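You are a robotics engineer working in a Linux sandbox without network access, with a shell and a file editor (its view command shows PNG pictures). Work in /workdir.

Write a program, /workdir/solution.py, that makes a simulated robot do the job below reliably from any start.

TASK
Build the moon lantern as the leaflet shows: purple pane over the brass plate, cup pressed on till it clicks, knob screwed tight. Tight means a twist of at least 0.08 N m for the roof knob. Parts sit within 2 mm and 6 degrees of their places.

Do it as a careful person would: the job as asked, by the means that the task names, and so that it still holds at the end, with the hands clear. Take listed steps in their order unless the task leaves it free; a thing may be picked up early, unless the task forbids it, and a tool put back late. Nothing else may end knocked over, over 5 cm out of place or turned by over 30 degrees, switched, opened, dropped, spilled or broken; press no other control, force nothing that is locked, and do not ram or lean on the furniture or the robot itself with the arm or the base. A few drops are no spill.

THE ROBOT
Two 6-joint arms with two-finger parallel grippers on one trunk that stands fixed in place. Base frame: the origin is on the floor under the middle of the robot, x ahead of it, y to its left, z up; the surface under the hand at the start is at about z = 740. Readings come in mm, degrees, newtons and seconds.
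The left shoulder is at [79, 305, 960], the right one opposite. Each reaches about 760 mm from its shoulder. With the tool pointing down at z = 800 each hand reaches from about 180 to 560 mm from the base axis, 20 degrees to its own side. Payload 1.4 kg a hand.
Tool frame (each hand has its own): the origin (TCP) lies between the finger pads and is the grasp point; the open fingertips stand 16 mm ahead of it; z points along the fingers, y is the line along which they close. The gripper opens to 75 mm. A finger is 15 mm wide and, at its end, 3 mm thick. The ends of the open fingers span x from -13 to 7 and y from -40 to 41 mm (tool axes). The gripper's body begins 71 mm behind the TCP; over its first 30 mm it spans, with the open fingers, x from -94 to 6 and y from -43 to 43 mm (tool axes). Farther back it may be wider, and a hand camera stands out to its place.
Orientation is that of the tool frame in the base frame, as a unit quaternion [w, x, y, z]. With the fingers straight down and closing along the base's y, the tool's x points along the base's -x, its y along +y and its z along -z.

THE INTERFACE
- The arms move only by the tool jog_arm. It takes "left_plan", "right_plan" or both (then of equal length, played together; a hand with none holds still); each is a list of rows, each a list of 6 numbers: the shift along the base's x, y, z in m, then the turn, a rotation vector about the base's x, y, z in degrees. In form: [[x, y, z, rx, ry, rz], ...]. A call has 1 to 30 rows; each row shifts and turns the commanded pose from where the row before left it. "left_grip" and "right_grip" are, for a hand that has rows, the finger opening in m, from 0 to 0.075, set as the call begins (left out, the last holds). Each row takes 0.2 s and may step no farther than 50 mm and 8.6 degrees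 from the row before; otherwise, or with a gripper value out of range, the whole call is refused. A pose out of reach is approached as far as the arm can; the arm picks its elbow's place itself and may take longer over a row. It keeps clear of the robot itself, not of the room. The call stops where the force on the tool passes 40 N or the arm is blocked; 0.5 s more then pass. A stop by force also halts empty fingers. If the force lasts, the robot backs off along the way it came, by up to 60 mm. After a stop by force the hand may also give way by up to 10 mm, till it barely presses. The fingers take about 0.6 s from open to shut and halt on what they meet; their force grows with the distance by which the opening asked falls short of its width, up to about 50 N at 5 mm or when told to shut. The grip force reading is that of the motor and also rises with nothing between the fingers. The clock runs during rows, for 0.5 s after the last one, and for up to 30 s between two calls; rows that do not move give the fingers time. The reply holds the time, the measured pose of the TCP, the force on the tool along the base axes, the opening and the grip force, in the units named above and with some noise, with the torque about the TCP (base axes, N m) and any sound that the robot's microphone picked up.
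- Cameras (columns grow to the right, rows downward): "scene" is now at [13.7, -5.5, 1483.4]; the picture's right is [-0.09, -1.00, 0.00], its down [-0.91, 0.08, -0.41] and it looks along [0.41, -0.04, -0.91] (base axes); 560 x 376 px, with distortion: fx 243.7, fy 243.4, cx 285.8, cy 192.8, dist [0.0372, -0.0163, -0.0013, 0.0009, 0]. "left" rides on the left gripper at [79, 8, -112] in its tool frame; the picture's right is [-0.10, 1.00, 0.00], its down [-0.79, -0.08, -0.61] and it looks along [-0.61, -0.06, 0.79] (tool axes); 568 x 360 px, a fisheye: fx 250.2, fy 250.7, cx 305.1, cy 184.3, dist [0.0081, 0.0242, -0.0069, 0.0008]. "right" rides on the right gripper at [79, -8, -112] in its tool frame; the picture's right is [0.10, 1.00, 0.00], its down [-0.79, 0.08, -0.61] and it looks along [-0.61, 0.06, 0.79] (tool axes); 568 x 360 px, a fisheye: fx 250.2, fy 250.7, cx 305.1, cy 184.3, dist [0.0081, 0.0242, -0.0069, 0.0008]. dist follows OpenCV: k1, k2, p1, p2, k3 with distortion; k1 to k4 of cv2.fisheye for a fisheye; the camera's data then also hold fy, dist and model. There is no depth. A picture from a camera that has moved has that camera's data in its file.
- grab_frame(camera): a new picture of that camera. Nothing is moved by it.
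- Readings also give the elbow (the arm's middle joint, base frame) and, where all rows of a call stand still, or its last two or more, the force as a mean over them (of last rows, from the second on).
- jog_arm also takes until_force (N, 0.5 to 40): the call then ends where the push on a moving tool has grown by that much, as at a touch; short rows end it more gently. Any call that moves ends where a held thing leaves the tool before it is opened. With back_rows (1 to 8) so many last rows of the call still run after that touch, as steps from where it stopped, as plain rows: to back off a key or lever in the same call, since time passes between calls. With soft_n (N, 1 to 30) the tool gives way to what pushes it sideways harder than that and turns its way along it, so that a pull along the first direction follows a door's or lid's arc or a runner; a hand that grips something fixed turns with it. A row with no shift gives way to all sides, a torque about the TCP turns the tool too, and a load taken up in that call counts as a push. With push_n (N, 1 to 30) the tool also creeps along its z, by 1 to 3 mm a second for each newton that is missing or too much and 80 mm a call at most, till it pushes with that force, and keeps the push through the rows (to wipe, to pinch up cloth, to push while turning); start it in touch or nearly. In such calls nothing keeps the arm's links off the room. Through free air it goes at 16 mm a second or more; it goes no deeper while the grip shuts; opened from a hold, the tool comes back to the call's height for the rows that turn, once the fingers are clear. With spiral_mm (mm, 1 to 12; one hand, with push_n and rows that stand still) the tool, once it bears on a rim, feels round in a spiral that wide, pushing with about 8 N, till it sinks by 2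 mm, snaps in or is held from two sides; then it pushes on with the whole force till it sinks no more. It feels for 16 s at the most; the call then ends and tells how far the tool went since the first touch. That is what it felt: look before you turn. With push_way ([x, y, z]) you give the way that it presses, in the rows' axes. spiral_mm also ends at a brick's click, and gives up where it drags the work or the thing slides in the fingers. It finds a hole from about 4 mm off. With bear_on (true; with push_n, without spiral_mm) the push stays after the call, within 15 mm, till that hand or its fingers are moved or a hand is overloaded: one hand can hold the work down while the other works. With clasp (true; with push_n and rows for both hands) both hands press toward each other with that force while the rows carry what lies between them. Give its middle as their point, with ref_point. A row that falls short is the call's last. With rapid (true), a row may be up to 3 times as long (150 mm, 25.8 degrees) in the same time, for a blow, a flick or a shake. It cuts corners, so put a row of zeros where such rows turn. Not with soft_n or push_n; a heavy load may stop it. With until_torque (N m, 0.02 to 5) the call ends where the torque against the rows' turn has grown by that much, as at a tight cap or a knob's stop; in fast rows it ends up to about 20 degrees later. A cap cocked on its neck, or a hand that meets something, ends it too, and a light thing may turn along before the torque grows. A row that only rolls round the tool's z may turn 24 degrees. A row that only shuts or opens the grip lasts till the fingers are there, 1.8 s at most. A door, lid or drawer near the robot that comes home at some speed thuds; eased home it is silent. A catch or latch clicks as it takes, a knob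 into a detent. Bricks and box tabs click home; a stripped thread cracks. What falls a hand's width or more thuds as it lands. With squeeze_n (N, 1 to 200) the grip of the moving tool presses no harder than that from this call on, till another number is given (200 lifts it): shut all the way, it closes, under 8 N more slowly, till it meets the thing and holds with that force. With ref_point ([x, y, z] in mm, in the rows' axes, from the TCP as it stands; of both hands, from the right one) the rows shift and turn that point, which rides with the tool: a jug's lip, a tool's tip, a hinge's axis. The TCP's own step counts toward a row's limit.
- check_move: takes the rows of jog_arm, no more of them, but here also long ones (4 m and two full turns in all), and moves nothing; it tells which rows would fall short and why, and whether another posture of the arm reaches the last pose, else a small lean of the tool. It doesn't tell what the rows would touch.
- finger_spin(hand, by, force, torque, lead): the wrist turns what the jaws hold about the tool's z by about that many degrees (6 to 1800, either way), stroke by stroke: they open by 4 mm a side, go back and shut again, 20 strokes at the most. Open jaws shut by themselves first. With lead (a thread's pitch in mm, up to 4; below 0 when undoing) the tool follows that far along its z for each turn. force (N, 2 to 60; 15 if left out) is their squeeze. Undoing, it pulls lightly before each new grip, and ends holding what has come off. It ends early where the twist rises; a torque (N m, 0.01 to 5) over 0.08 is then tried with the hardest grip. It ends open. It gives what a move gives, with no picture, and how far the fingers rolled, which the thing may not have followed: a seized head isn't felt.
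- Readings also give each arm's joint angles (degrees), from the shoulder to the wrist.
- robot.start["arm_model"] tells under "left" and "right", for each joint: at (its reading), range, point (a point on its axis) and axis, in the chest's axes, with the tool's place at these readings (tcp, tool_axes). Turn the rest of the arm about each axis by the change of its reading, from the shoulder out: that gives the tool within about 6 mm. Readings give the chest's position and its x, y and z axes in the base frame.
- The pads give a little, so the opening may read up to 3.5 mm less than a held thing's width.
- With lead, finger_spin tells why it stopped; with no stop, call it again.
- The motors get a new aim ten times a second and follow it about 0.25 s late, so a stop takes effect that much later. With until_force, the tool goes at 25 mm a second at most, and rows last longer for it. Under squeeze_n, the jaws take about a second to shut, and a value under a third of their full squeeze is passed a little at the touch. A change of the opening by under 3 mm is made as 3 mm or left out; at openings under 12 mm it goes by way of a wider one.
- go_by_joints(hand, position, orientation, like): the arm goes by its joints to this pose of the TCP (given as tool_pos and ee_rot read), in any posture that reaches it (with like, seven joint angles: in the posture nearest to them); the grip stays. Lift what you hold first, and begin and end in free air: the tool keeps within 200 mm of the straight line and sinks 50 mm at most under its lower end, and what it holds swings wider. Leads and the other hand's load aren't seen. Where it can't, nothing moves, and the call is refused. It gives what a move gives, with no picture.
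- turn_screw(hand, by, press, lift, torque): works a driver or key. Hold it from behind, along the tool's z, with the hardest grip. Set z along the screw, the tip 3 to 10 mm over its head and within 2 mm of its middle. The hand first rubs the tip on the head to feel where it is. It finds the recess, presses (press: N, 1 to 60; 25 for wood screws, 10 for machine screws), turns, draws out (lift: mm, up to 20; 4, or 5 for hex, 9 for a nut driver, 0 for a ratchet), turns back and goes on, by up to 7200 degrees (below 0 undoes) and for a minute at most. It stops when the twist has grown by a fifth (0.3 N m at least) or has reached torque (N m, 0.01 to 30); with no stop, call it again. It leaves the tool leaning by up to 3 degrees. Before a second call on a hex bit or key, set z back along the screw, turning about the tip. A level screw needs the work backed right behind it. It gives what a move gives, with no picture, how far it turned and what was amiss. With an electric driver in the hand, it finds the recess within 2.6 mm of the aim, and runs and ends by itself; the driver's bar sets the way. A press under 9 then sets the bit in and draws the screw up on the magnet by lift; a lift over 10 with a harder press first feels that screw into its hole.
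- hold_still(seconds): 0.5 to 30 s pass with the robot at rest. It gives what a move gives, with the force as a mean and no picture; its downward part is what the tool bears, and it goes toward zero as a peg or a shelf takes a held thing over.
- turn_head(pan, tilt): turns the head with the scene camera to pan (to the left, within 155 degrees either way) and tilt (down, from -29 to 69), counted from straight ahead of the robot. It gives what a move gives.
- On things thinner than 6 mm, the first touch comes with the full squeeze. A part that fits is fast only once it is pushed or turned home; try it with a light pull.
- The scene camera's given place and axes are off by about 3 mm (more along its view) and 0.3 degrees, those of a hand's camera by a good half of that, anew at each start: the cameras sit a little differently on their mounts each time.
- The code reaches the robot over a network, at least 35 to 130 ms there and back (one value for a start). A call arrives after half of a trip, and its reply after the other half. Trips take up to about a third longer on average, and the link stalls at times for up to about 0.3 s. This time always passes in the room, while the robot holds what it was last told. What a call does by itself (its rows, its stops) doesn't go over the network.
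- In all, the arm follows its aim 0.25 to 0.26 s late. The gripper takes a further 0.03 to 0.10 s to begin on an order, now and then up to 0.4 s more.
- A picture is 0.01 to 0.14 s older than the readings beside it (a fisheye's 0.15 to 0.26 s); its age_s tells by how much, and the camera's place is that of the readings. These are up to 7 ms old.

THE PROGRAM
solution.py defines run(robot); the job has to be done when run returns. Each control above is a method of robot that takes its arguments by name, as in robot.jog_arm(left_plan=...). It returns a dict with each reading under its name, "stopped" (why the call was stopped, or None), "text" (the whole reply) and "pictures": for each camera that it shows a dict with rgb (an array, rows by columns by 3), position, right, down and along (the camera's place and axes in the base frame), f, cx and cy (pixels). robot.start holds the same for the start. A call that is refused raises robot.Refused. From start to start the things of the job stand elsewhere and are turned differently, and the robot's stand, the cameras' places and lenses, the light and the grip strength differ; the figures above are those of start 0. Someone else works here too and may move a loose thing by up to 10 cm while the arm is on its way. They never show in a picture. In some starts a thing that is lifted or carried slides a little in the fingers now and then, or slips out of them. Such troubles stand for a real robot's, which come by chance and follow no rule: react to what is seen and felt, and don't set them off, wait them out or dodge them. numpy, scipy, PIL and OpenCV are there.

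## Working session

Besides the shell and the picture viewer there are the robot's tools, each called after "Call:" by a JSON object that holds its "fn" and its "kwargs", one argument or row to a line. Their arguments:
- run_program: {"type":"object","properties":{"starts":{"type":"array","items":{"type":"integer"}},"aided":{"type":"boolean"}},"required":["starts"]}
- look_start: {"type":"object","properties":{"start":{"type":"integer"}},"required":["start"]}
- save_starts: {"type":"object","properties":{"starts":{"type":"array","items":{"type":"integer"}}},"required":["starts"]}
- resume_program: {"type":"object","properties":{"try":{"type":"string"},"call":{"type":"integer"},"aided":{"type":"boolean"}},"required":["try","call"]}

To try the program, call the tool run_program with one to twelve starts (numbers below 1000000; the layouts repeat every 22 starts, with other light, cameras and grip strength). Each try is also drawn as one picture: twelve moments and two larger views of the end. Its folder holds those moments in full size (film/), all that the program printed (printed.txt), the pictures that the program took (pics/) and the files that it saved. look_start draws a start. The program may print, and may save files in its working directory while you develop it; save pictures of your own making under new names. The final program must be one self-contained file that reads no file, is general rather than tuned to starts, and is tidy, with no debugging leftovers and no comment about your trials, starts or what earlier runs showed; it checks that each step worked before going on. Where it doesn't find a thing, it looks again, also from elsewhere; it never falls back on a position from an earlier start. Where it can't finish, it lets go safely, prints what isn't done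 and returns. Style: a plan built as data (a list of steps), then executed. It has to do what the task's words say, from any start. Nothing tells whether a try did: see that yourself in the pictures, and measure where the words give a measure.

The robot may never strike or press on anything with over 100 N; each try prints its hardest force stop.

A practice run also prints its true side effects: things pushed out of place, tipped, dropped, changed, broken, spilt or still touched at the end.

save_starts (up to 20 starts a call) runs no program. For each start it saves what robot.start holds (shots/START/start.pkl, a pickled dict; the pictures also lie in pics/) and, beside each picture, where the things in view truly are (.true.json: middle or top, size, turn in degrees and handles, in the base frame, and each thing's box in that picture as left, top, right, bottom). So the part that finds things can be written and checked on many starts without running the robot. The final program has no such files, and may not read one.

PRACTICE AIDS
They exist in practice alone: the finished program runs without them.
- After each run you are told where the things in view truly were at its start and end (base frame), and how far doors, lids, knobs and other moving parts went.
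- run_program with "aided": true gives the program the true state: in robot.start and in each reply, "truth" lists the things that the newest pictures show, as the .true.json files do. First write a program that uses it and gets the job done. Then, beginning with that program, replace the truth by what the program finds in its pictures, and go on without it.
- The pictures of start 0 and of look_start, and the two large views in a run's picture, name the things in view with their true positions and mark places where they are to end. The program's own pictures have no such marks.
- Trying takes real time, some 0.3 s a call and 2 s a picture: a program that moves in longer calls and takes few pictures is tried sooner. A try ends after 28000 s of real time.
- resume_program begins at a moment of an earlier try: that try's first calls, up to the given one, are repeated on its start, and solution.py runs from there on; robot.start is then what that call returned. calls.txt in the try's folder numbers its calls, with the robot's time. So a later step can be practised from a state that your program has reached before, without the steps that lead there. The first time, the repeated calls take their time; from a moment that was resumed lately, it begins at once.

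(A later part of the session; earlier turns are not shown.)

```bash
cd /workdir && cat src/e_belief.py
```

```text
# ---------------------------------------------------------------- what is where

ARM_ERRORS = {  # standard deviations; all but the last two blocks are joint errors in degrees
    "offset": [2.5] * 6, "gain": [0.6] * 6, "backlash": [0.08] * 6, "flex": [0.5] * 3, "drift": [0.25] * 6,
    "jitter": [0.04, 0.04, 0.04, 0.07, 0.07, 0.07], "origin": [1.5] * 3, "mount": [1.5, 1.5, 1.5, 0.2, 0.2, 0.2],
}
BACKLASH = np.radians([0.2, 0.05, 0.05, 0.2, 0.2, 0.2])
MID_POSTURE = np.radians([0, 40, 80, 50, 0, 0])
NAMES = tuple(RESTS) + POSTS + PANES
ON_TABLE = spread(0, 0, 0.15, 0.05, 0.05, 0)


class Belief:
    """A Kalman filter over the arms' errors, the cameras' errors and the poses of all things."""

    def __init__(self, arms):
        self.arms, self.block, sizes = arms, {}, []
        blocks = [((hand, key), size) for hand in HANDS for key, size in ARM_ERRORS.items()]
        for key, size in blocks + [("scene", [3, 3, 4, 0.3, 0.3, 0.3])] + [(name, [0] * 6) for name in NAMES]:
            self.block[key] = slice(len(sizes), len(sizes) + len(size))
            sizes += list(size if key[1] == "origin" else spread(*size) if key[1] == "mount" or key == "scene"
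                          else np.radians(size))
        self.sizes = np.array(sizes, float)
        self.x, self.cov = np.zeros(len(sizes)), np.diag(self.sizes ** 2)
        self.local, self.holder, self.parent, self.seat = {}, {}, {}, {}
        self.head = None

    # ---- arms and cameras

    def joint_errors(self, hand, q, slack):
        """The matrix that turns the state into the differences between true and read joint angles."""
        points, axes, _ = self.arms[hand].chain.links(q)
        rows = np.zeros((6, len(self.x)))
        for key, factor in (("offset", 1), ("gain", q - MID_POSTURE), ("backlash", slack), ("drift", 1), ("jitter", 1)):
            rows[:, self.block[hand, key]] = np.eye(6) * factor
        rows[1:4, self.block[hand, "flex"]] = np.diag(np.cross(axes[1], points[1:4] - points[4])[:, 2] / 400)
        return rows

    def tool(self, hand, q=None, slack=None, rate=False):
        """The true pose of a tool; with rate, also how it twists with the state."""
        arm = self.arms[hand]
        q, slack = arm.q if q is None else q, arm.slack if slack is None else slack
        errors = self.joint_errors(hand, q, slack)
        points, axes, tool = arm.chain.links(q - BACKLASH * slack + errors @ self.x)
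        tool[:3, 3] += self.x[self.block[hand, "origin"]]
        if not rate:
            return tool
        change = np.vstack([np.cross(points, axes).T, axes.T]) @ errors
        change[:3, self.block[hand, "origin"]] = np.eye(3)
        return tool, change

    def posture(self, hand):
        """The true joint angles."""
        arm = self.arms[hand]
        return arm.q - BACKLASH * arm.slack + self.joint_errors(hand, arm.q, arm.slack) @ self.x

    def solve(self, hand, tool):
        """The true joint angles for true tool poses, and how many degrees they keep from the limits."""
        chain = self.arms[hand].chain
        true, room = chain.solve(shift(*-self.x[self.block[hand, "origin"]]) @ tool)
        return true, np.minimum(room + 3, chain.room(true - self.x[self.block[hand, "offset"]]))

    def reading_for(self, hand, true, slack):
        errors = self.joint_errors(hand, true - self.x[self.block[hand, "offset"]], slack) @ self.x
        return true + BACKLASH * slack - errors + self.x[self.block[hand, "jitter"]]

    def arm_touched(self, hand):
        """A touch takes up the play in the joints, and bends the arm."""
        block = self.block[hand, "jitter"]
        self.cov[block, block] += np.diag(np.radians([0.2, 0.15, 0.15, 0.25, 0.25, 0.2]) ** 2)

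    def arm_moved(self, hand, by):
        """Errors that belong to one posture fade as the arm leaves it."""
        jitter = 0.95 * np.exp(-np.abs(by) / 0.01 - norm(by) / 0.05)
        for key, kept in (("drift", np.full(6, np.exp(-norm(by) / 0.8))), ("jitter", jitter)):
            block = self.block[hand, key]
            self.x[block] *= kept
            self.cov[block] *= kept[:, None]
            self.cov[:, block] *= kept
            self.cov[block, block] += np.diag(self.sizes[block] ** 2 * (1 - kept ** 2))

    def frame(self, key, local, hand):
        """The pose of something fixed to a hand or to the room, and how it twists with the state."""
        place, change = self.tool(hand, rate=True) if hand else (np.eye(4), np.zeros((6, len(self.x))))
        place = place @ local @ twist(self.x[self.block[key]])
        change[:, self.block[key]] += adjoint(place)
        return place, change

    def camera(self, name):
        if name == "scene":
            return self.frame("scene", self.head, None)
        return self.frame((name, "mount"), self.arms[name].mount, name)

    # ---- things

    def thing(self, name):
        return self.frame(name, self.local[name], self.holder.get(name))

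    def pose(self, name):
        hand = self.holder.get(name)
        return (self.tool(hand) if hand else np.eye(4)) @ self.local[name] @ twist(self.x[self.block[name]])

    def middle(self, name):
        return apply(self.pose(name), shape_of(name).middle)

    def bodies(self, skip=()):
        return [(self.pose(name), shape_of(name)) for name in self.local if name not in skip]

    def children(self, name):
        return [child for child in NAMES if self.parent.get(child) == name]

    def family(self, name):
        return [name] + [member for child in self.children(name) for member in self.family(child)]

    def root(self, name):
        return self.root(self.parent[name]) if name in self.parent else name

    def assign(self, name, local, change, noise):
        """Gives a thing a new pose, whose error is change times the state's error, plus noise. Its contents go along."""
        block = self.block[name]
        self.local[name], self.x[block] = local, 0
        rows = change @ self.cov
        own = rows @ change.T + noise
        self.cov[block], self.cov[:, block] = rows, rows.T
        self.cov[block, block] = own
        for child in self.children(name):
            self.join(child, name, *self.seat[child])

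    @staticmethod
    def noise(place, sizes, about):
        carry = adjoint(inv(place) @ about) * sizes
        return carry @ carry.T

    def put(self, name, place, sizes):
        """A thing stands alone on the table."""
        self.holder.pop(name, None)
        self.parent.pop(name, None)
        about = shift(*apply(place, shape_of(name).middle)[:2], TABLE)
        self.assign(name, place, np.zeros((6, len(self.x))), self.noise(place, sizes + ON_TABLE, about))

    def join(self, name, parent, offset, sizes):
        """A thing sits in another one."""
        self.holder.pop(name, None)
        self.parent[name], self.seat[name] = parent, (offset, sizes)
        if parent in self.holder:
            self.holder[name] = self.holder[parent]
        if parent in self.local:
            change = np.zeros((6, len(self.x)))
            change[:, self.block[parent]] = adjoint(inv(offset))
            self.assign(name, self.local[parent] @ twist(self.x[self.block[parent]]) @ offset, change, np.diag(sizes ** 2))

    def take(self, name, hand, grasp):
        """The fingers close: they centre and square the thing, and leave the rest of its pose as it was."""
        (place, change), (tool, tool_change) = self.thing(name), self.tool(hand, rate=True)
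        free = np.array([1, 0, 1, 0, 1, 0])
        local = inv(grasp @ twist(free * untwist(inv(grasp) @ inv(place) @ tool)))
        change = adjoint(inv(local)) @ (free[:, None] * (adjoint(inv(tool)) @ (change - tool_change)))
        self.parent.pop(name, None)
        self.holder[name] = hand
        self.assign(name, local, change, self.noise(local, spread(0.7, 0.2, 0.7, 0.4, 1.0, 0.4), np.eye(4)))

    def set_down(self, name, place):
        """A held thing comes to rest on the table, in this pose or nearly."""
        about = shift(*apply(place, shape_of(name).middle)[:2], TABLE)
        level = np.array([1, 1, 0, 0, 0, 1])[:, None] * (adjoint(inv(about)) @ self.thing(name)[1])
        self.holder.pop(name)
        self.assign(name, place, adjoint(inv(place) @ about) @ level, self.noise(place, spread(3, 3, 0, 0, 0, 3) + ON_TABLE, about))

    def relabel(self, name, by):
        """The same thing in the same spot, with its frame turned to another of its like sides."""
        change = np.zeros((6, len(self.x)))
        change[:, self.block[name]] = adjoint(inv(by))
        for child in self.children(name):
            self.seat[child] = (inv(by) @ self.seat[child][0], self.seat[child][1])
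        self.assign(name, self.local[name] @ twist(self.x[self.block[name]]) @ by, change, 0)

    def forget(self, name):
        """A thing, and all that sits in it, is no longer known to be anywhere."""
        for member in self.family(name):
            self.local.pop(member, None)
            self.holder.pop(member, None)
        self.parent.pop(name, None)

    def loosen(self, name, sizes):
        """A thing, and all that sits in it, may have moved: on the table, or in the fingers."""
        hand = self.holder.get(name)
        about = self.tool(hand) if hand else shift(*self.middle(name)[:2], TABLE)
        if name in self.parent:
            about = self.pose(name)
        carry = np.zeros((len(self.x), 6))
        for member in self.family(name):
            carry[self.block[member]] = adjoint(inv(self.pose(member)) @ about) * sizes
        self.cov += carry @ carry.T

    def copy(self):
        return [part.copy() for part in (self.x, self.cov, self.local, self.holder, self.parent, self.seat)]

    def restore(self, saved):
        self.x, self.cov, self.local, self.holder, self.parent, self.seat = (part.copy() for part in saved)

    def hand_bodies(self, hand, tool=None):
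        arm = self.arms[hand]
        tool = self.tool(hand) if tool is None else tool
        return [(tool @ shift(y=side * arm.width / 2), shape) for side, shape in FINGERS] + [(tool, PALM)]

    def arm_bodies(self, hand):
        arm = self.arms[hand]
        points, axes, _ = arm.chain.links(arm.q)
        bodies = self.hand_bodies(hand) + [(self.tool(hand) @ arm.mount, CAMERA)]
        for start, end in (points[1:3], points[2:4]):
            way = unit(end - start)
            bodies.append((pose(np.c_[np.cross(axes[1], way), axes[1], way], start), LINK))
        return bodies


# ---------------------------------------------------------------- fitting things to pictures

class Sight:
    """Fits the belief to one picture."""

    def __init__(self, belief, picture):
        self.belief, self.picture = belief, picture
        self.random = np.random.default_rng(0)

    def relative(self, names):
        """Each thing's pose as the camera sees it, and how these twist with the state."""
        eye, eye_change = self.belief.camera(self.picture.camera)
        things = [self.belief.thing(name) for name in names]
        return ([inv(eye) @ place for place, _ in things],
                np.vstack([adjoint(inv(place)) @ (change - eye_change) for place, change in things]))

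    def robot_bodies(self):
        bodies = [(np.eye(4), STAND, 6.0)]
        for hand in HANDS:
            own = hand == self.picture.camera
            bodies += [(p, s, 2.0 if own else 6.0) for p, s in (self.belief.hand_bodies if own else self.belief.arm_bodies)(hand)]
        return bodies

    def outlines(self, names):
        belief = self.belief
        back = inv(belief.camera(self.picture.camera)[0])
        places = {name: back @ belief.pose(name) for name in belief.local}
        robot = [(back @ place, shape, margin) for place, shape, margin in self.robot_bodies()]
        outlines = {}
        for name in names:
            shape = shape_of(name)
            if self.picture.shows(apply(places[name], shape.points[::7])).any():
                others = [(place, shape_of(n), -0.3 if belief.root(n) == belief.root(name) else 1.0)
                          for n, place in places.items() if n != name]
                outline = Outline(self.picture, shape, places[name], robot + others)
                if outline.rim.sum() >= 8:
                    outlines[name] = outline
        return outlines

    def search(self, outlines):
        """Tries poses as widely as they are in doubt, and moves the belief to the one that matches best."""
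        belief, picture = self.belief, self.picture
        places, change = self.relative(list(outlines))
        values, vectors = np.linalg.eigh(change @ belief.cov @ change.T)
        vectors, sizes = vectors[:, values > 1e-10], np.sqrt(values[values > 1e-10])
        probes, moves = [], []
        for k, (outline, place) in enumerate(zip(outlines.values(), places)):
            pixels, rate = outline.pixels(picture, place)
            probes.append(outline.probes(pixels))
            moves.append(rate @ (vectors * sizes)[6 * k:6 * k + 6])
        chosen = self.random.permutation(sum(map(len, moves)))[:160]
        spots, channels, weights = (np.concatenate(column)[chosen] for column in zip(*probes))
        moves = np.concatenate(moves)[chosen]
        _, reach, modes = np.linalg.svd(moves.reshape(2 * len(chosen), -1), full_matrices=False)
        reach /= np.sqrt(len(chosen))
        modes, reach = modes[reach > 0.4][:7], reach[reach > 0.4][:7]
        if not len(reach):
            return
        moves = (moves @ modes.T).reshape(-1, len(reach))
        stages = ((2.5, int(np.clip(40 * reach[0] ** 2, 300, 2500)), 9.0), (2.5, 300, 3.0), (2.5, 200, 1.5),
                  (0.8, 300, 1.2), (0.8, 200, 0.6))
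        best = np.zeros((1, len(reach)))
        for blur, count, step in stages[0 if reach[0] > 1.5 else 3:]:
            width = np.minimum(1.2, step / reach) if step < 9 else 1.2
            trials = best[self.random.integers(len(best), size=count)] + width * self.random.normal(size=(count, len(reach)))
            trials = np.vstack([best, trials])
            at = spots + (trials @ moves.T).reshape(len(trials), -1, 1, 2)
            score = (picture.stack(blur)[picture.flat_index(channels, at)] * weights).sum((1, 2)) / len(chosen)
            best = trials[np.argsort(0.004 * (trials ** 2).sum(1) - score)[:8]]
        belief.x += belief.cov @ change.T @ (vectors / sizes) @ (modes.T @ best[0])

    def measure(self, outline, place, reach):
        """The normal equations that the edges near an outline give for a twist of the thing, and how well it matches."""
        pixels, rate = outline.pixels(self.picture, place)
        offset, contrast = self.picture.edges_near(pixels, outline.normals, reach)
        rows = (rate * outline.normals[..., None]).sum(1)
        sigma = np.hypot(0.3, 0.2 / outline.pixel_mm)
        clear = contrast ** 2 / (contrast ** 2 + 0.04 ** 2)
        weight = clear * (0.5 + 0.5 * outline.rim) / (1 + (offset / (sigma * max(1, reach / 1.5))) ** 2) ** 1.5
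        weight *= min(1, 40 / len(pixels)) / sigma ** 2
        spots, channels, signs = outline.probes(pixels)
        tint = self.picture.colour.ravel()[self.picture.flat_index(channels[:, 1:], spots[:, 1:])]
        inside = signs[:, 1:] > 0
        met = clear * np.exp(-0.5 * (offset / (2.2 * sigma)) ** 2)
        match = np.sqrt(np.average(met, weights=0.15 + outline.rim) * min(1, 0.15 + tint[inside].sum() / max(inside.sum(), 1)))
        normal, middle = rows.T @ (rows * weight[:, None]), outline.points.mean(0)
        bias = np.hypot(0.12, 0.3 * outline.pixel_mm.mean())
        lever = np.sqrt(((outline.points - middle) ** 2).sum(1).mean())
        carry = adjoint(shift(*middle)) * np.repeat([bias, 0.6 * bias / lever], 3)
        damp = inv(np.eye(6) + normal @ carry @ carry.T)
        return damp @ normal, damp @ rows.T @ (weight * offset), match

    def fit(self, names, least=0.6):
        """Fits the things together and keeps what the well matched ones tell. Gives each seen thing's match."""
        belief, before = self.belief, self.belief.x.copy()
        outlines = self.outlines(names)
        if outlines:
            self.search(outlines)
            outlines = self.outlines(names)
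        if not outlines:
            belief.x = before
            return {}
        size = 6 * len(outlines)
        for reach in (3, 2, 1.5, 1.5, 1.5):
            places, change = self.relative(list(outlines))
            information, pull, matches = np.zeros((size, size)), np.zeros(size), {}
            for k, (name, outline) in enumerate(outlines.items()):
                block = slice(6 * k, 6 * k + 6)
                normal, gradient, matches[name] = self.measure(outline, places[k], reach)
                if matches[name] > (least if reach < 2 else least / 2):
                    information[block, block], pull[block] = normal, gradient
            gain = belief.cov @ change.T @ inv(np.eye(size) + information @ change @ belief.cov @ change.T)
            belief.x = before + gain @ (pull + information @ change @ (belief.x - before))
        belief.cov -= gain @ information @ change @ belief.cov
        belief.cov = (belief.cov + belief.cov.T) / 2
        self.shares = {name: outline.share for name, outline in outlines.items()}
        return matches

    def tint(self, colour, points, skip):
        """How much of a colour those of the points show that are in view, and how many these are."""
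        belief, picture = self.belief, self.picture
        eye = belief.camera(picture.camera)[0]
        bodies = self.robot_bodies() + [(place, shape, 1.0) for place, shape in belief.bodies(skip)]
        points = apply(inv(eye), points)[~hidden(eye[:3, 3], points, bodies)]
        pixels = picture.project(points[picture.shows(points)])
        if not len(pixels):
            return 0.0, 0
        return float(picture.sample(picture.colour[list(COLOURS).index(colour)], pixels[None]).mean()), len(pixels)

    # ---- finding things anew

    def from_above(self, channel, height, skip=()):
        """A colour map laid flat at a height, on the table's grid, and where it is in plain view."""
        belief, picture = self.belief, self.picture
        eye = belief.camera(picture.camera)[0]
        points = np.dstack([*GRID, np.full(GRID[0].shape, TABLE + height)])
        seen = apply(inv(eye), points)
        cover = np.zeros(picture.rgb.shape[:2], np.uint8)
        for place, shape in belief.bodies(skip) + [body[:2] for body in self.robot_bodies()]:
            corners = apply(inv(eye) @ place, shape.points)
            corners = corners[unit(corners)[:, 2] > 0.2]
            if len(corners) > 2:
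                cv2.fillConvexPoly(cover, cv2.convexHull(np.rint(picture.project(corners)).astype(np.int32)), 255)
        pixels = picture.project(seen)
        plain = picture.shows(seen) & (picture.sample(cv2.dilate(cover, np.ones((3, 3))), pixels) == 0)
        return picture.sample(picture.colour[channel], pixels) * plain, plain

    def guesses(self, name, region):
        """Lists of likely poses, one list for each place where the thing's colour lies amid bare table."""
        shape, found = shape_of(name), []
        for rest, yaws, height in RESTS[name]:
            skip = self.belief.family(name)
            (own, plain), (table, _) = (self.from_above(c, height, skip) for c in (shape.colours[0], 0))
            half = int(shape.radius / CELL) + 5
            for yaw in yaws:
                place = turn(z=yaw) @ shift(*-apply(rest, shape.middle)[:2]) @ rest
                inner = np.zeros((2 * half + 1,) * 2, np.float32)
                for corners in shape.corners:
                    cells = np.rint(16 * (apply(place, corners)[:, :2] / CELL + half)).astype(np.int32)
                    cv2.fillConvexPoly(inner, cv2.convexHull(cells), 1, shift=4)
                ring = cv2.dilate(inner, np.ones((7, 7))) - cv2.dilate(inner, np.ones((3, 3)))
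                inner, ring = inner / inner.sum(), ring / ring.sum()
                filled = cv2.filter2D(own * region, -1, inner - ring / 2)
                score = np.maximum(filled, 0) * (0.2 + cv2.filter2D(table + np.float32(0.4) * ~plain, -1, ring))
                found.append((score, place))
        for _ in range(3):
            peaks = [(score.max(), np.unravel_index(score.argmax(), score.shape), place) for score, place in found]
            peaks.sort(key=lambda peak: -peak[0])
            if peaks[0][0] < 0.1:
                return
            yield [shift(GRID[0][cell], GRID[1][cell], TABLE) @ place for value, cell, place in peaks[:12]
                   if value > (0.6 if shape.radius < 40 else 0.85) * peaks[0][0]]
            cell = peaks[0][1]
            for score, _ in found:
                score[np.hypot(GRID[0] - GRID[0][cell], GRID[1] - GRID[1][cell]) < shape.radius] = 0

    def find(self, name, region):
        """Looks for a thing in a region of the table. Gives its match, or zero."""
        belief, saved, best = self.belief, self.belief.copy(), (0.62, None)
        before, radius = belief.pose(name) if name in belief.local else None, shape_of(name).radius
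        doubt = 6 if radius < 150 else 20
        for places in self.guesses(name, region):
            for place in places:
                if before is not None and name in SYMMETRY:
                    turned_by = yaw_of(place) - yaw_of(before)
                    place = place @ turn(z=wrap(turned_by, SYMMETRY[name]) - turned_by)
                belief.restore(saved)
                belief.put(name, place, spread(doubt, doubt, 0, 0, 0, 12 if radius < 40 else 5))
                match = self.fit([name], 0.4).get(name, 0)
                if match > best[0]:
                    best = (match, belief.copy())
            if best[0] > 0.8:
                break
        belief.restore(best[1] or saved)
        return best[0] if best[1] else 0.0


CELL = 4.0
GRID = np.meshgrid(np.arange(100, 940, CELL), np.arange(-700, 760, CELL))
```

```bash
cd /workdir && cat src/g_plan.py
```

```text
# ---------------------------------------------------------------- room to move

FINGER_SKIN = [(side, shape.skin(8)) for side, shape in FINGERS]
PALM_SKIN, CAMERA_SKIN = PALM.skin(16), CAMERA.skin(16)
SKINS = {name: shape_of(name).skin(25 if name in FIXTURES else 10) for name in NAMES}
KNUCKLES = np.array([[-94, 0, -63], [100, 0, -100], [95, 0, -135]])  # the corners of a hand that a lean brings lowest
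FAR = 30.0
LIFTS = np.radians([[0, -a, b, a - b - c, 0, 0] for a, b, c in
                    ((0, 0, 0), (7, 0, 3), (14, 3, 5), (22, 8, 6), (32, 16, 6), (44, 28, 4), (20, 22, -10), (30, 5, 20))])


class Room:
    """The room that an arm has among the things, with its fingers at some width and perhaps with a load."""

    def __init__(self, belief, hand, width, load=None, skip=(), extra=(), other=True):
        self.belief, self.hand, self.chain = belief, hand, belief.arms[hand].chain
        self.bodies = [(np.eye(4), STAND), *belief.bodies(skip), *extra]
        if other:
            self.bodies += belief.arm_bodies(HANDS[hand == "left"])
        self.backs = [inv(place) for place, _ in self.bodies]
        parts = [(skin + [0, side * width / 2, 0], 0) for side, skin in FINGER_SKIN]
        parts += [(PALM_SKIN, 4), (apply(belief.arms[hand].mount, CAMERA_SKIN), 4)] + ([(load, 0)] if load is not None else [])
        self.skin = np.vstack([points for points, _ in parts])
        self.margin = np.concatenate([np.full(len(points), margin) for points, margin in parts] + [np.full(12, 50)])

    def clearance(self, postures):
        joints, _, tools = self.chain.links(postures)
        links = [joints[:, k] + share * (joints[:, k + 1] - joints[:, k])
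                 for k, count in ((2, 9), (3, 3)) for share in np.linspace(0, 1, count)]
        points = np.concatenate([self.skin @ tools[:, :3, :3].swapaxes(1, 2) + tools[:, None, :3, 3], np.stack(links, 1)], 1)
        least = np.minimum((points[..., 2] - self.margin).min(1) - TABLE, FAR)
        low, high = points.min(1) - FAR - 20, points.max(1) + FAR + 20
        for (place, shape), back in zip(self.bodies, self.backs):
            corners = apply(place, np.vstack(shape.corners))
            near = np.flatnonzero(((corners.min(0) < high) & (corners.max(0) > low)).all(1))
            if len(near):
                local = apply(back, points[near])
                rows, columns = np.nonzero((np.abs(local - shape.middle) - (shape.box[1] - shape.middle)).max(2) < FAR + self.margin)
                np.minimum.at(least, near[rows], shape.distance(local[rows, columns]) - self.margin[columns])
        return least

    def path(self, start, goal, want=22.0):
        """A short way by straight joint moves that keeps clear of everything, and by how much it misses that."""
        ends = self.clearance(np.array([start, goal]))
        tips = self.chain.tool(np.array([start, goal]))[:, :3, 3]
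        known = {}

        def shortfall(a, b):
            key = a.tobytes() + b.tobytes()
            if key not in known:
                postures = np.linspace(a, b, 2 + int(np.abs(b - a) @ [18, 18, 14, 9, 7, 5]))
                gone = norm(self.chain.tool(postures)[:, None, :3, 3] - tips, axis=2)
                need = np.minimum(want, (ends - 2 + 0.15 * gone).min(1))
                known[key] = max(0, (need - self.clearance(postures)).max()) + 100 * (self.chain.room(b) < 2 and b is not goal)
            return known[key]

        ways = [[start] + [start + a] * bool(a.any()) + [goal + b] * bool(b.any()) + [goal] for a in LIFTS for b in LIFTS]
        ways.sort(key=lambda way: norm(np.diff(way, axis=0) * [2, 2, 1.5, 1, 0.5, 0.3], axis=1).sum())
        best = (np.inf, None)
        for way in ways:
            miss = 0
            for a, b in sorted(zip(way, way[1:]), key=lambda leg: norm(leg[1] - leg[0])):
                miss = max(miss, shortfall(a, b))
                if miss >= best[0]:
                    break
            best = min(best, (miss, way[1:]), key=lambda option: option[0])
            if best[0] == 0:
                break
        return best[1], best[0]


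# ---------------------------------------------------------------- grasps

ROUND, SQUARE, LEANS = range(0, 360, 15), range(0, 360, 90), (-12, 0, 10, 20, 30, 40, 45, 50)
SIDEWAYS = [side * lean for side in (1, -1) for lean in (45, 53, 60, 75, 90, 105, 120, 135)]
LOOSE = 6.0  # a grasp that costs this much or more only serves to move a thing about


def grasps(points, turns, leans=LEANS, back=0.0):
    """Tool poses in a thing's frame, each with its cost, from points with theirs."""
    return [(point @ turn(z=a) @ turn(y=180 - lean) @ shift(z=-back), cost + ((lean - 12) / 25) ** 2 * (not back))
            for point, cost in points for a in turns for lean in leans]


def heights(*levels, step):
    return [(shift(z=z), abs(z - levels[0]) / step) for z in levels]


class Grip:
    """How a kind of thing is held: its width there, the fingers' room at each side, how far it is lifted out."""

    def __init__(self, width, gap, lift, options):
        self.width, self.gap, self.lift = width, gap, lift
        self.poses, self.costs = map(np.array, zip(*options))
        self.firm = (self.costs < LOOSE) & (self.poses[:, 2, 2] < 0.1)


GRIPS = {
    "cup": Grip(44, 14, 15, grasps(heights(19, 22, step=10), ROUND)),
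    "base": Grip(44, 14, 15, grasps(heights(DECK + 19, DECK + 22, step=10), ROUND)),
    "candle": Grip(36.5, 14, 15, grasps(heights(36, 44, step=10), ROUND)),
    "post": Grip(20, 9, 26, grasps(heights(58, 72, 88, step=30), SQUARE)),
    "pane": Grip(4, 11, 30, grasps(heights(82, 76, 88, step=20), (0, 180))),
    "crown": Grip(30, 11, 15, grasps([(quarter @ shift(y=-45) @ point, cost) for quarter in QUARTERS
                                      for point, cost in heights(18, 20, step=6)], (0, 180))),
    "roof": Grip(27.7, 12, 15, grasps(heights(52, 55, step=10), SQUARE)),
    "knob": Grip(28, 12, 15, grasps(heights(13, step=1), range(0, 360, 30), [0] + SIDEWAYS, 7)
                 + grasps([(shift(z=15) @ turn(x=a), LOOSE + abs(a) / 40) for a in (-80, -50, -25, 25, 50, 80)], (0, 180), SIDEWAYS, 7)),
}
HANDLES = {kind: Grip(GRIPS[kind].width, GRIPS[kind].gap, 0, grasps(heights(50, 65, step=30), turns))
           for kind, turns in (("post", SQUARE), ("pane", (0, 180)))}


def raised(poses, height):
    return poses + pose(np.zeros((3, 3)), height * UP) * [[1], [1], [1], [0]]


def skin_of(belief, name):
    """Points all over a thing and its contents, in its own frame."""
    return np.vstack([apply(inv(belief.pose(name)) @ belief.pose(n), SKINS[n]) for n in belief.family(name)])


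def backing(belief, name, grasp):
    """How far a tool has to draw back for its fingertips to be clear of the thing."""
    points = apply(inv(grasp), skin_of(belief, name))
    return float(26 - points[(points[:, 0] > -30) & (points[:, 0] < 16), 2].min())


def strain(belief, hand, *tools):
    """A cost for postures near the arm's limits, infinite beyond them."""
    total = 0
    for tool in tools:
        q, room = belief.solve(hand, tool)
        reach = np.hypot(tool[..., 0, 3] + 30, np.minimum(np.abs(tool[..., 1, 3]), 60))
        total = np.maximum(total, np.where((room > 2) & (reach > 225), 6 / np.maximum(room, 2) + (q[..., 4] / 0.8) ** 2, np.inf))
    return total


def squeeze_cost(room, tools):
    """A cost for how little room a hand has in these poses and on its way out of them."""
    least = np.minimum(*[room.clearance(room.belief.solve(room.hand, tools @ shift(z=-back))[0]) for back in (0, 30)])
    return np.where(least > 1.5, 3 / np.maximum(least, 1.5), np.inf)


def reach_costs(belief, grip, hand, places, rise, able=True):
    """For each place of a thing and each grasp: what it costs to hold it there, to raise it and to draw back."""
    axes = np.einsum("pi,gij->pgj", places[:, 2, :3], grip.poses[:, :3, :3])
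    lowest = places[:, None, 2, 3] + places[:, 2, :3] @ grip.poses[:, :3, 3].T + (axes @ KNUCKLES.T).min(2)
    rows, columns = np.nonzero((np.abs(axes[..., 1]) < 0.2) & (axes[..., 2] < 0.1) & (lowest > TABLE + 6) & able)
    tools, costs = places[rows] @ grip.poses[columns], np.full(axes.shape[:2], np.inf)
    costs[rows, columns] = strain(belief, hand, tools, raised(tools, rise), tools @ shift(z=-42))
    return costs + (axes[..., 1] / 0.15) ** 2 + 2 * (1 + axes[..., 2]) ** 2


def pick_costs(belief, name, hand, grip=None, **scene):
    """The cost of each grasp of a thing where it is."""
    grip, place = grip or GRIPS[kind(name)], belief.pose(name)
    costs = grip.costs + reach_costs(belief, grip, hand, place[None], grip.lift)[0]
    able = np.flatnonzero(np.isfinite(costs))
    if len(able):
        costs[able] += squeeze_cost(Room(belief, hand, grip.width + 2 * grip.gap, other=False, **scene), place @ grip.poses[able])
    return costs


def seat_costs(belief, name, hand, goals, able=True):
    """For each of a part's places in the lantern and each grasp: what it costs to set it in."""
    grip = GRIPS[kind(name)]
    return reach_costs(belief, grip, hand, goals, FITS[kind(name)].entry + 20, able & grip.firm)


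Transfer = namedtuple("Transfer", "cost hand grasp goal", defaults=(np.inf, None, None, None))


def best_transfer(belief, name, goals, onward=None):
    """The cheapest way to take a thing to one of the goals.

    The goals are its places in the lantern, or, where their onward costs are given, places on the table."""
    grip, options, best = GRIPS[kind(name)], [], Transfer()
    for hand in HANDS:
        costs = pick_costs(belief, name, hand)
        if onward is None:
            total = costs + seat_costs(belief, name, hand, goals, np.isfinite(costs))
        else:
            total = costs + reach_costs(belief, grip, hand, goals, 20, np.isfinite(costs)) + onward[:, None]
        for flat in np.argsort(total, axis=None)[:200]:
            goal, grasp = np.unravel_index(flat, total.shape)
            options.append(Transfer(total[goal, grasp], hand, grip.poses[grasp], goal))
    for option in sorted(options, key=lambda option: option.cost):
        if option.cost + 0.6 >= best.cost:
            break
        goal = goals[option.goal]
        room = Room(belief, option.hand, grip.width + 12, skip=belief.family(name), extra=[(goal, shape_of(name))], other=False)
        cost = option.cost + squeeze_cost(room, goal @ option.grasp[None])[0]
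        if cost < best.cost:
            best = option._replace(cost=cost)
    return best


ARCS = np.array([[g for g, _ in grasps(heights(13, step=1), range(720, 0, -10), [lean], 7)] for lean in (0, 15, 30)])


def best_arc(belief, place):
    """The cheapest way to turn the knob: a transfer whose grasp is the run of grasps that one stroke goes through."""
    best = Transfer()
    for hand in HANDS:
        for lean, able in enumerate(strain(belief, hand, place @ ARCS, place @ ARCS @ shift(z=-20)) < 1.7):
            ends = np.flatnonzero(np.diff(np.r_[0, able, 0])).reshape(-1, 2)
            for first, last in ends[ends[:, 1] - ends[:, 0] > 4]:
                cost = 30 / min(last - first, 22) + 1.5 * lean
                if cost < best.cost:
                    best = Transfer(cost, hand, ARCS[lean, first:last][:22])
    return best


VIEWS = np.array([g for back in (80, 130) for g, _ in grasps(heights(0, step=1), ROUND, (0, 15, 30, 45), back)])


def viewpoints(belief, point, skip=()):
    """Hands and tool poses for a close and open view of a point: the best first, then ones well apart from it."""
    options, tools = [], shift(*point) @ VIEWS
    bodies = [(place, shape, 3) for place, shape in [(np.eye(4), STAND), *belief.bodies(skip)]]
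    for hand in HANDS:
        costs = strain(belief, hand, tools) + norm(VIEWS[:, :3, 3], axis=1) / 60 + 3 * (1 + VIEWS[:, 2, 2])
        able = np.flatnonzero(np.isfinite(costs))
        if len(able):
            clear = Room(belief, hand, 75, other=False).clearance(belief.solve(hand, tools[able])[0])
            options += [(costs[k] + 30 / c, hand, tools[k]) for k, c in zip(able, clear) if c > 20]
    eyes = []
    for _, hand, tool in sorted(options, key=lambda option: option[0]):
        eye = (tool @ belief.arms[hand].mount)[:3, 3]
        if all(norm(eye - other) > 90 for other in eyes) and not hidden(eye, point[None], bodies)[0]:
            eyes.append(eye)
            yield hand, tool


# ---------------------------------------------------------------- places on the table

def distance_map(bodies):
    """How far each cell of the grid is from the ground that the bodies cover."""
    free = np.ones(GRID[0].shape, np.uint8)
    for place, shape in bodies:
        cv2.fillConvexPoly(free, cv2.convexHull(cells_of(apply(place, np.vstack(shape.corners))).astype(np.int32)), 0)
    return CELL * cv2.distanceTransform(free, cv2.DIST_L2, 5)


def cells_of(points):
    return np.rint((points[..., :2] - [GRID[0][0, 0], GRID[1][0, 0]]) / CELL).astype(int)


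def least_under(distances, places, name):
    """The least value of a map under a thing, for each of its places."""
    cells = cells_of(SKINS[name] @ places[:, :3, :3].swapaxes(1, 2) + places[:, None, :3, 3])
    return distances[cells[..., 1].clip(0, len(distances) - 1), cells[..., 0].clip(0, distances.shape[1] - 1)].min(1)


def resting_places(belief, name, table, keep_out=(), count=50):
    """Poses in which a thing can be put down on free table, and a cost for how crowded each is."""
    radius = norm(np.vstack(shape_of(name).corners)[:, :2], axis=1).max() + 8 * (name == "knob")
    room = np.minimum(distance_map(belief.bodies(belief.family(name))), distance_map(keep_out) - 35) - radius
    spans = [np.hypot(GRID[0] - arm.chain.origin[0], GRID[1] - arm.chain.origin[1]) for arm in belief.arms.values()]
    crowding = np.where((room > 8) & (table > radius), 25 / np.clip(room, 8, 60), np.inf)
    merit = crowding + np.abs(np.minimum(*spans) - 370) / 100 + np.maximum(*spans) / 400 + np.maximum(270 - GRID[0], 0) / 20
    places, costs = [], []
    for _ in range(count):
        cell = np.unravel_index(merit.argmin(), merit.shape)
        if np.isfinite(merit[cell]):
            for rest, _, _ in RESTS[name]:
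                spot, centred = shift(GRID[0][cell], GRID[1][cell], TABLE), shift(*-apply(rest, shape_of(name).middle)[:2]) @ rest
                places += [spot @ turn(z=yaw) @ centred for yaw in range(0, 360, 30)]
                costs += [crowding[cell] + max(270 - GRID[0][cell], 0) / 30] * 12
            merit[np.hypot(GRID[0] - GRID[0][cell], GRID[1] - GRID[1][cell]) < 45] = np.inf
    return np.reshape(places, (-1, 4, 4)), np.array(costs)


def onward_costs(belief, name, places, crowding, home):
    """What it costs to get a thing home from each place, at once or by way of another; home has each grasp's cost there."""
    grip = GRIPS[kind(name)]
    there = np.hstack([reach_costs(belief, grip, hand, places, 20) + grip.costs for hand in HANDS]) + crowding[:, None]
    direct = (there + np.hstack(home)).min(1)
    return crowding + np.minimum(direct, 4 + (there + (there + direct[:, None]).min(0)).min(1))


def places_of(name, base):
    """A part's places in a lantern whose base has this pose."""
    parent, offsets = SEATS[name]
    return (base if parent == "base" else places_of(parent, base)[0]) @ offsets


def free_seats(belief, name):
    """Which of a part's places no other part has taken."""
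    parent, offsets = SEATS[name]
    taken = [belief.seat[n][0][:3, 3] for n in belief.children(parent) if kind(n) == kind(name) and n != name]
    return np.array([all(norm(offset[:3, 3] - other) > 10 for other in taken) for offset in offsets])


def fitting_costs(belief, names, sites):
    """For each of some like parts, each pose of the base and each place in it: the cost of the best hand and grasp.

    A grasp that is not to be had where the part is counts as dear, as the part or its rack can be moved first."""
    grip, goals, costs = GRIPS[kind(names[0])], sites[:, None] @ places_of(names[0], np.eye(4)), []
    for hand in HANDS:
        nearer = (belief.pose(names[0])[1, 3] > 0) == (hand == "left")
        detour = 4 if names[0] in RESTS else 10 if nearer else np.inf
        picks = np.array([np.minimum(pick_costs(belief, name, hand), grip.costs + detour) for name in names])
        seats = seat_costs(belief, names[0], hand, goals.reshape(-1, 4, 4), np.isfinite(picks).any(0))
        costs.append((picks[:, None] + seats).min(2).reshape(len(names), len(sites), -1))
    return np.where(free_seats(belief, names[0]), np.minimum(*costs).clip(0, 100), 1000)


def building_costs(belief, names, sites):
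    """What it costs to fit these parts, for each pose of the base."""
    total, posts = np.zeros(len(sites)), [name for name in names if name in POSTS]
    for name in set(names) - set(posts):
        total += fitting_costs(belief, [name], sites)[0].min(1)
    if posts:
        total += [costs[linear_sum_assignment(costs)].sum() for costs in fitting_costs(belief, posts, sites).swapaxes(0, 1)]
    return total


def clearing_costs(belief, name, places, table):
    """What it costs to stand a thing in each place: fixtures and the table's rim forbid, loose parts have to go first."""
    rim = least_under(table, places, name)
    costs = np.where(rim > 0, 10 / rim.clip(4, 40), np.inf)
    for other in set(belief.local) - set(belief.parent) - {name}:
        gap = least_under(distance_map([(belief.pose(other), shape_of(other))]), places, name)
        fixed = other in FIXTURES or other == "base"
        costs += np.where(gap > 10, 40 / gap.clip(4, 80), np.inf) if fixed else np.interp(gap, [15, 60], [3, 0])
    return costs


def lantern_sites(belief, table, parts):
    """The better poses for the base, its present one first, with what each costs to clear and to build on."""
    here, yaws = belief.pose("base"), range(-45, 45, 15)
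    spots = [shift(x, y, TABLE) for x in range(300, 480, 15) for y in range(-150, 151, 20)]
    sites = np.array([here] + [spot @ turn(z=yaw_of(here) + yaw) for spot in spots for yaw in yaws])
    costs = clearing_costs(belief, "base", sites, table) + np.abs(sites[:, 1, 3]) / 100
    costs[0] = min(costs[0], 10) - 3
    costs += np.repeat([best_arc(belief, places_of("knob", spot)[0]).cost for spot in [here] + spots], [1] + [len(yaws)] * len(spots))
    chosen = np.r_[0, 1 + np.argsort(costs[1:])[:200]]
    return sites[chosen], costs[chosen] + building_costs(belief, parts, sites[chosen])


NUDGES = [(shift(size * np.cos(a), size * np.sin(a)), turn(z=yaw), size / 40 + abs(yaw) / 25) for yaw in (0, -12, 12, -23, 23)
          for size, a in [(0, 0)] + [(size, a) for size in (20, 38) for a in np.radians([90, 135, 180, 225, 270])]]


def best_nudge(belief, name, rack, home, table):
    """Where, not far from its home, a rack is best slid to for a thing to come within reach, and the gain."""
    saved, base = belief.copy(), belief.pose("base")[None]
    places = np.array([belief.pose(rack)] + [move @ home @ spin for move, spin, _ in NUDGES])
    costs = clearing_costs(belief, rack, places, table) + np.array([0] + [1 + cost for _, _, cost in NUDGES])
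    costs[0] = min(costs[0], 10)
    for k in np.flatnonzero(np.isfinite(costs)):
        belief.put(rack, places[k], np.zeros(6))
        if name in belief.children(rack):
            costs[k] += building_costs(belief, belief.children(rack), base)[0]
        else:
            costs[k] += 2 * min(20, *[pick_costs(belief, name, hand).min() for hand in HANDS])
    belief.restore(saved)
    return places[costs.argmin()], costs[0] - costs.min()


def best_handle(belief, rack, place):
    """The best way to slide a rack to a place by a part that stands in it; the transfer's goal is that part."""
    best = Transfer()
    for name in belief.children(rack):
        grip, seat = HANDLES[kind(name)], belief.seat[name][0]
        for hand in HANDS:
            costs = pick_costs(belief, name, hand, grip) + reach_costs(belief, grip, hand, (place @ seat)[None], 0)[0]
            if costs.min() + norm(seat[:2, 3]) / 40 < best.cost:
                best = Transfer(costs.min() + norm(seat[:2, 3]) / 40, hand, grip.poses[costs.argmin()], name)
    return best
```

```bash
cd /workdir && cat src/i_skills.py
```

```text
# ---------------------------------------------------------------- handling things

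DOWN = turn(y=180)
PARKED = {hand: shift(130, side * 560, 1000) @ turn(z=side * 70) @ DOWN for hand, side in zip(HANDS, (1, -1))}
SWAYS = np.radians([[a, b, c] for a in (-1.5, 0, 1.5) for b in (-2.5, -1.2, 0, 1.2, 2.5) for c in (-2, -1, 0, 1, 2)])
HOVER = 5.0


class Hands:
    """Moves, picks and puts, with a look before and after each."""

    def __init__(self, robot):
        self.robot, self.arms = robot, {hand: Arm(robot, hand) for hand in HANDS}
        self.belief = Belief(self.arms)
        self.eyes = Eyes(robot, self.belief)
        for arm in self.arms.values():
            arm.belief = self.belief

    def held(self, hand):
        return next((self.belief.root(name) for name, holder in self.belief.holder.items() if holder == hand), None)

    def posture(self, hand, tool):
        posture, room = self.belief.solve(hand, tool)
        if room < 0:
            raise Trouble(f"the {hand} hand cannot reach {tool[:3, 3].round()}")
        return posture

    def park(self, hand):
        if norm(self.belief.tool(hand)[:3, 3] - PARKED[hand][:3, 3]) > 60:
            self.travel(hand, PARKED[hand], alone=False)

    def travel(self, hand, tool, grip=None, alone=True, want=22.0):
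        """Goes round whatever is in the way, after the other arm has made room."""
        belief, name = self.belief, self.held(hand)
        if alone:
            self.park(HANDS[hand == "left"])
        load = apply(inv(belief.tool(hand)) @ belief.pose(name), skin_of(belief, name)) if name else None
        room = Room(belief, hand, max(self.arms[hand].width, grip or 0), load, belief.family(name) if name else ())
        way, miss = room.path(belief.posture(hand), self.posture(hand, tool), want)
        note("travel", hand, tool[:3, 3].round(), len(way), round(miss, 1))  #D
        if miss > want / 2:
            raise Trouble(f"the {hand} hand has no free way to {tool[:3, 3].round()}")
        self.arms[hand].follow(way, pace=0.7 if name else 0.9, grip=grip)

    def glide(self, hand, tool, pace=0.25, **options):
        """Goes straight."""
        now = self.belief.tool(hand)
        way, turning = tool[:3, 3] - now[:3, 3], rotvec(tool[:3, :3] @ now[:3, :3].T)
        shares = np.linspace(0, 1, 2 + int(norm(way) / 35 + norm(turning) / 0.3))[1:]
        postures = [self.posture(hand, pose(rot(k * turning) @ now[:3, :3], now[:3, 3] + k * way)) for k in shares]
        return self.arms[hand].follow(postures, pace=pace, **options)

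    def come_in(self, hand, goal, point, way, run=14.0):
        """Comes to a posture along a way, after a run-up that lets every joint arrive sliding, from a known side."""
        chain = self.arms[hand].chain
        tool, outward = chain.tool(goal), unit((point - chain.origin) * [1, 1, 0])
        turns = SWAYS @ np.array([outward, np.cross(UP, outward), UP])
        steps = np.linalg.solve(chain.jacobian(goal), np.c_[run * way + np.cross(turns, tool[:3, 3] - point), turns].T).T
        strokes = np.where([0, 1, 0, 0, 0, 0], steps, np.abs(steps)) / STROKE
        step = steps[(strokes.clip(-1, 1).sum(1) - 8 * norm(turns, axis=1) - 3 * np.abs(steps).max(1)).argmax()]
        self.arms[hand].follow([goal - step * min(1, 0.12 / np.abs(step).max()), goal], pace=0.14)

    def look(self, hand, *names):
        """A close look. The named things have to be where they are thought to be."""
        sight = self.eyes.look(hand, 420)
        for name in names:
            if sight.matches.get(name, 1) < 0.42:
                raise Trouble(f"the {name} is not where it was")
        return sight

    def reach(self, name, hand, grasp):
        """Brings the open fingers round a thing."""
        belief, grip = self.belief, GRIPS[kind(name)]

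        def at(back):
            return belief.pose(name) @ grasp @ shift(z=-back)

        def off(back):
            return (inv(at(back)) @ belief.tool(hand))[:3, 3]

        back = backing(belief, name, grasp)
        self.travel(hand, at(back + 10), grip=grip.width + 2 * grip.gap)
        self.look(hand, name)
        note("pick", name, off(back + 10))  #D
        if norm(off(back)[:2]) > 4:
            self.glide(hand, at(back - 4))
            self.look(hand, name)
        self.glide(hand, at(12))
        self.look(hand, name)
        for _ in range(4):
            self.come_in(hand, self.posture(hand, at(0)), at(0)[:3, 3], at(0)[:3, 2], 12)
            note("  at", off(0))  #D
            if norm(off(0)) < 2.2:
                break
        self.look(hand, name)

    def holds(self, name, hand):
        """Whether the fingers stand as far apart as the thing is wide."""
        return -3 < self.arms[hand].width + 1 - GRIPS[kind(name)].width < (11 if name == "knob" else 3)

    def close_on(self, name, hand):
        self.arms[hand].grip(0, squeeze_n=200)
        note("  width", self.arms[hand].width)  #D
        if not self.holds(name, hand):
            raise Trouble(f"the fingers missed the {name}")

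    def open_from(self, name, hand):
        arm = self.arms[hand]
        arm.press(0, self.belief.tool(hand)[:3, 3], 2)
        arm.grip(max(arm.width + 1, GRIPS[kind(name)].width) + 12)

    def draw_back(self, name, hand):
        tool = self.belief.tool(hand)
        self.glide(hand, tool @ shift(z=-backing(self.belief, name, inv(self.belief.pose(name)) @ tool)))

    def pick(self, name, hand, grasp):
        belief = self.belief
        self.reach(name, hand, grasp)
        self.close_on(name, hand)
        belief.take(name, hand, grasp)
        self.glide(hand, shift(z=GRIPS[kind(name)].lift) @ belief.tool(hand))
        belief.loosen(name, spread(0.7, 0, 0.7, 0.3, 1.5, 0.3))
        self.look(hand, name)

    def slide(self, rack, place):
        """Draws a rack over the table by a part that stands in it."""
        belief = self.belief
        _, hand, grasp, name = best_handle(belief, rack, place)
        if not hand:
            raise Trouble(f"the {rack} cannot be moved")
        self.reach(name, hand, grasp)
        self.close_on(name, hand)
        before = inv(belief.tool(hand)) @ belief.pose(rack)
        self.glide(hand, place @ inv(before), pace=0.12, free=False)
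        self.open_from(name, hand)
        after = belief.tool(hand) @ before @ belief.seat[name][0]
        belief.put(rack, shift(*after[:2, 3], TABLE) @ turn(z=yaw_of(after)) @ shift(z=belief.seat[name][0][2, 3])
                   @ inv(belief.seat[name][0]), spread(4, 4, 0, 0, 0, 3))
        self.look(hand)
        self.draw_back(name, hand)
        self.look(hand, rack)
        note("  slid", untwist(inv(place) @ belief.pose(rack)) * [1, 1, 1, 57, 57, 57])  #D

    def tool_for(self, name, place):
        """The tool pose that brings a held thing into a place."""
        return place @ inv(self.belief.pose(name)) @ self.belief.tool(self.belief.holder[name])

    def crossing(self, hand, place, fit, mouth):
        """How far off the tips of a held thing would meet the mouth's level if only the shoulder moved; their heights."""
        points, axes, _ = self.arms[hand].chain.links(self.belief.posture(hand))
        way = np.cross(axes[1], mouth[:3, 3] - points[1]) @ mouth[:3, :3]
        tips = apply(inv(mouth) @ place, fit.tips)
        return (tips - tips[:, 2:] * way / way[2])[:, :2] - fit.targets, tips[:, 2]

    def poised(self, hand, fit, mouth):
        """The pose just over a mouth from which the shoulder alone brings each tip into its place."""
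        place = mouth @ turn(y=fit.tilt)
        place = shift(z=HOVER - self.crossing(hand, place, fit, mouth)[1].min()) @ place
        off = self.crossing(hand, place, fit, mouth)[0]
        if fit.tilt:
            place = mouth @ turn(z=-np.degrees(np.diff(off[:, 1])[0] / np.diff(fit.targets[:, 0])[0])) @ inv(mouth) @ place
        return mouth @ shift(*-self.crossing(hand, place, fit, mouth)[0].mean(0)) @ inv(mouth) @ place

    def line_up(self, name, fit, mouth, tries=12):
        """Brings a held thing over the mouth of its place, again and again until it is seen to be true to it."""
        belief, hand = self.belief, self.belief.holder[name]

        def true(attempt):
            off, heights = self.crossing(hand, belief.pose(name), fit, mouth())
            note("    line", off, heights)  #D
            return norm(off / fit.within, axis=1).max() < 1 + attempt / tries and heights.min() > 0.5

        for attempt in range(tries):
            place = self.poised(hand, fit, mouth())
            self.come_in(hand, self.posture(hand, self.tool_for(name, place)), mouth()[:3, 3], -UP)
            if true(attempt) or attempt == 0:
                self.look(hand)
                if true(attempt):
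                    return

    def dip(self, name, fit, mouth):
        """Lowers a lined-up thing, tip after tip. Tells whether all went in."""
        belief, hand = self.belief, self.belief.holder[name]
        arm, reach = self.arms[hand], norm((mouth[:3, 3] - self.arms[hand].chain.origin)[:2])
        for tip in ([np.min, np.max] if fit.tilt else [np.max]):
            for push in range(4):
                height = tip(self.crossing(hand, belief.pose(name), fit, mouth)[1])
                if height < -3:
                    break
                if push > 1 and height < 1 or push == 3:
                    return False
                arm.sink((max(height, 0) + 3) / reach)
                note("     dip", *self.crossing(hand, belief.pose(name), fit, mouth))  #D
        return True

    def jolted(self, name, parent):
        """After a touch the arm, the held thing and the work may all have given way a little."""
        self.belief.arm_touched(self.belief.holder[name])
        self.belief.loosen(name, spread(0.3, 0, 0.3, 0.2, 0.5, 0.2))
        self.belief.loosen(self.belief.root(parent), spread(0.8, 0.8, 0, 0, 0, 0.5))

    def insert(self, name, parent, offset):
        """Carries a held thing to its place in another one and sets it in."""
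        belief, hand, entry = self.belief, self.belief.holder[name], FITS[kind(name)].entry
        arm, aside = self.arms[hand], np.zeros(2)

        def place():
            return belief.pose(parent) @ offset

        def mouth():
            return place() @ shift(*aside, entry)

        def hover():
            return self.tool_for(name, shift(z=14) @ self.poised(hand, fit, mouth()))

        fit = FITS[kind(name)].towards(apply(inv(place()), arm.chain.origin))
        self.travel(hand, hover())
        self.look(hand, name, belief.root(parent))
        for attempt in range(12):
            self.line_up(name, fit, mouth)
            if self.dip(name, fit, mouth()):
                break
            note("   BLOCKED")  #D
            self.glide(hand, hover(), free=False)
            self.jolted(name, parent)
            aside = fit.within * 0.5 * np.sqrt(attempt) * [np.sin(2.4 * attempt), np.cos(2.4 * attempt)]
        else:
            raise Trouble(f"the {name} does not go in")
        for height in np.arange(entry - 12, 0, -45):
            self.glide(hand, self.tool_for(name, shift(z=height) @ place()), free=False, pace=0.15)
            note("   down", untwist(inv(place()) @ belief.pose(name)) * [1, 1, 1, 57, 57, 57], truths(arm.reply, place()))  #D
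        if (inv(place()) @ belief.pose(name))[2, 3] > 6:
            self.glide(hand, self.tool_for(name, place()), free=False, pace=0.15)
        for force in fit.forces:
            clicked = "snap" in arm.press(force, place()[:3, 3])["text"]
            note("   press", force, untwist(inv(place()) @ belief.pose(name)) * [1, 1, 1, 57, 57, 57], truths(arm.reply, place()))  #D
            if clicked:
                break
        if name == "cup" and not clicked:
            raise Trouble("the cup does not click")
        self.let_go(name, parent, offset)
        note("   after", untwist(inv(place()) @ belief.pose(name)) * [1, 1, 1, 57, 57, 57], truths(arm.reply, place()))  #D

    def put_down(self, name, place):
        """Carries a held thing to a place on the table."""
        belief, hand = self.belief, self.belief.holder[name]
        arm, middle = self.arms[hand], apply(place, shape_of(name).middle)

        def height():
            return apply(belief.pose(name), SKINS[name])[:, 2].min() - TABLE

        self.travel(hand, self.tool_for(name, shift(z=18) @ place))
        self.look(hand, name)
        self.come_in(hand, self.posture(hand, self.tool_for(name, shift(z=4) @ place)), middle, -UP)
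        for _ in range(4):
            before = height()
            arm.sink((max(before, 0) + 3) / norm((middle - arm.chain.origin)[:2]))
            note("   sink", before, height())  #D
            if height() < 2.5 and before - height() < 1:
                break
        middle_now = apply(belief.pose(name), shape_of(name).middle)
        self.let_go(name, offset=shift(*(middle_now - middle)[:2]) @ place)

    def let_go(self, name, parent=None, offset=None):
        belief, hand = self.belief, self.belief.holder[name]
        self.open_from(name, hand)
        if parent:
            belief.join(name, parent, offset, PLAY[kind(name)])
            belief.loosen(belief.root(name), spread(1.5, 1.5, 0, 0, 0, 1))
        else:
            belief.set_down(name, offset)
        self.draw_back(name, hand)
        self.look(hand, name)

    def stroke(self, name, hand, arc):
        """Takes a new grip on the knob and turns it through a run of grasps. Tells whether it resisted."""
        belief, arm = self.belief, self.arms[hand]
        yaw = yaw_of(belief.pose("roof"))
        self.close_on(name, hand)
        try:
            reply = arm.follow(belief.solve(hand, shift(z=-1) @ arc[1:])[0], False, pace=0.6 if len(arc) > 6 else 0.2, until_torque=0.12)
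        except Trouble:
            reply = arm.reply
        self.open_from(name, hand)
        belief.loosen("base", spread(1.5, 1.5, 0, 0, 0, 8))
        self.look(hand, name)
        twisted, followed = reply[hand + "_ft_torque"][2], wrap(yaw - yaw_of(belief.pose("roof")))
        note("  stroke", len(arc), twisted, followed, reply["stopped"], truths(reply, belief.pose(name), 20))  #D
        return bool(reply["stopped"]) or twisted > 0.17 or followed > 2.5
```

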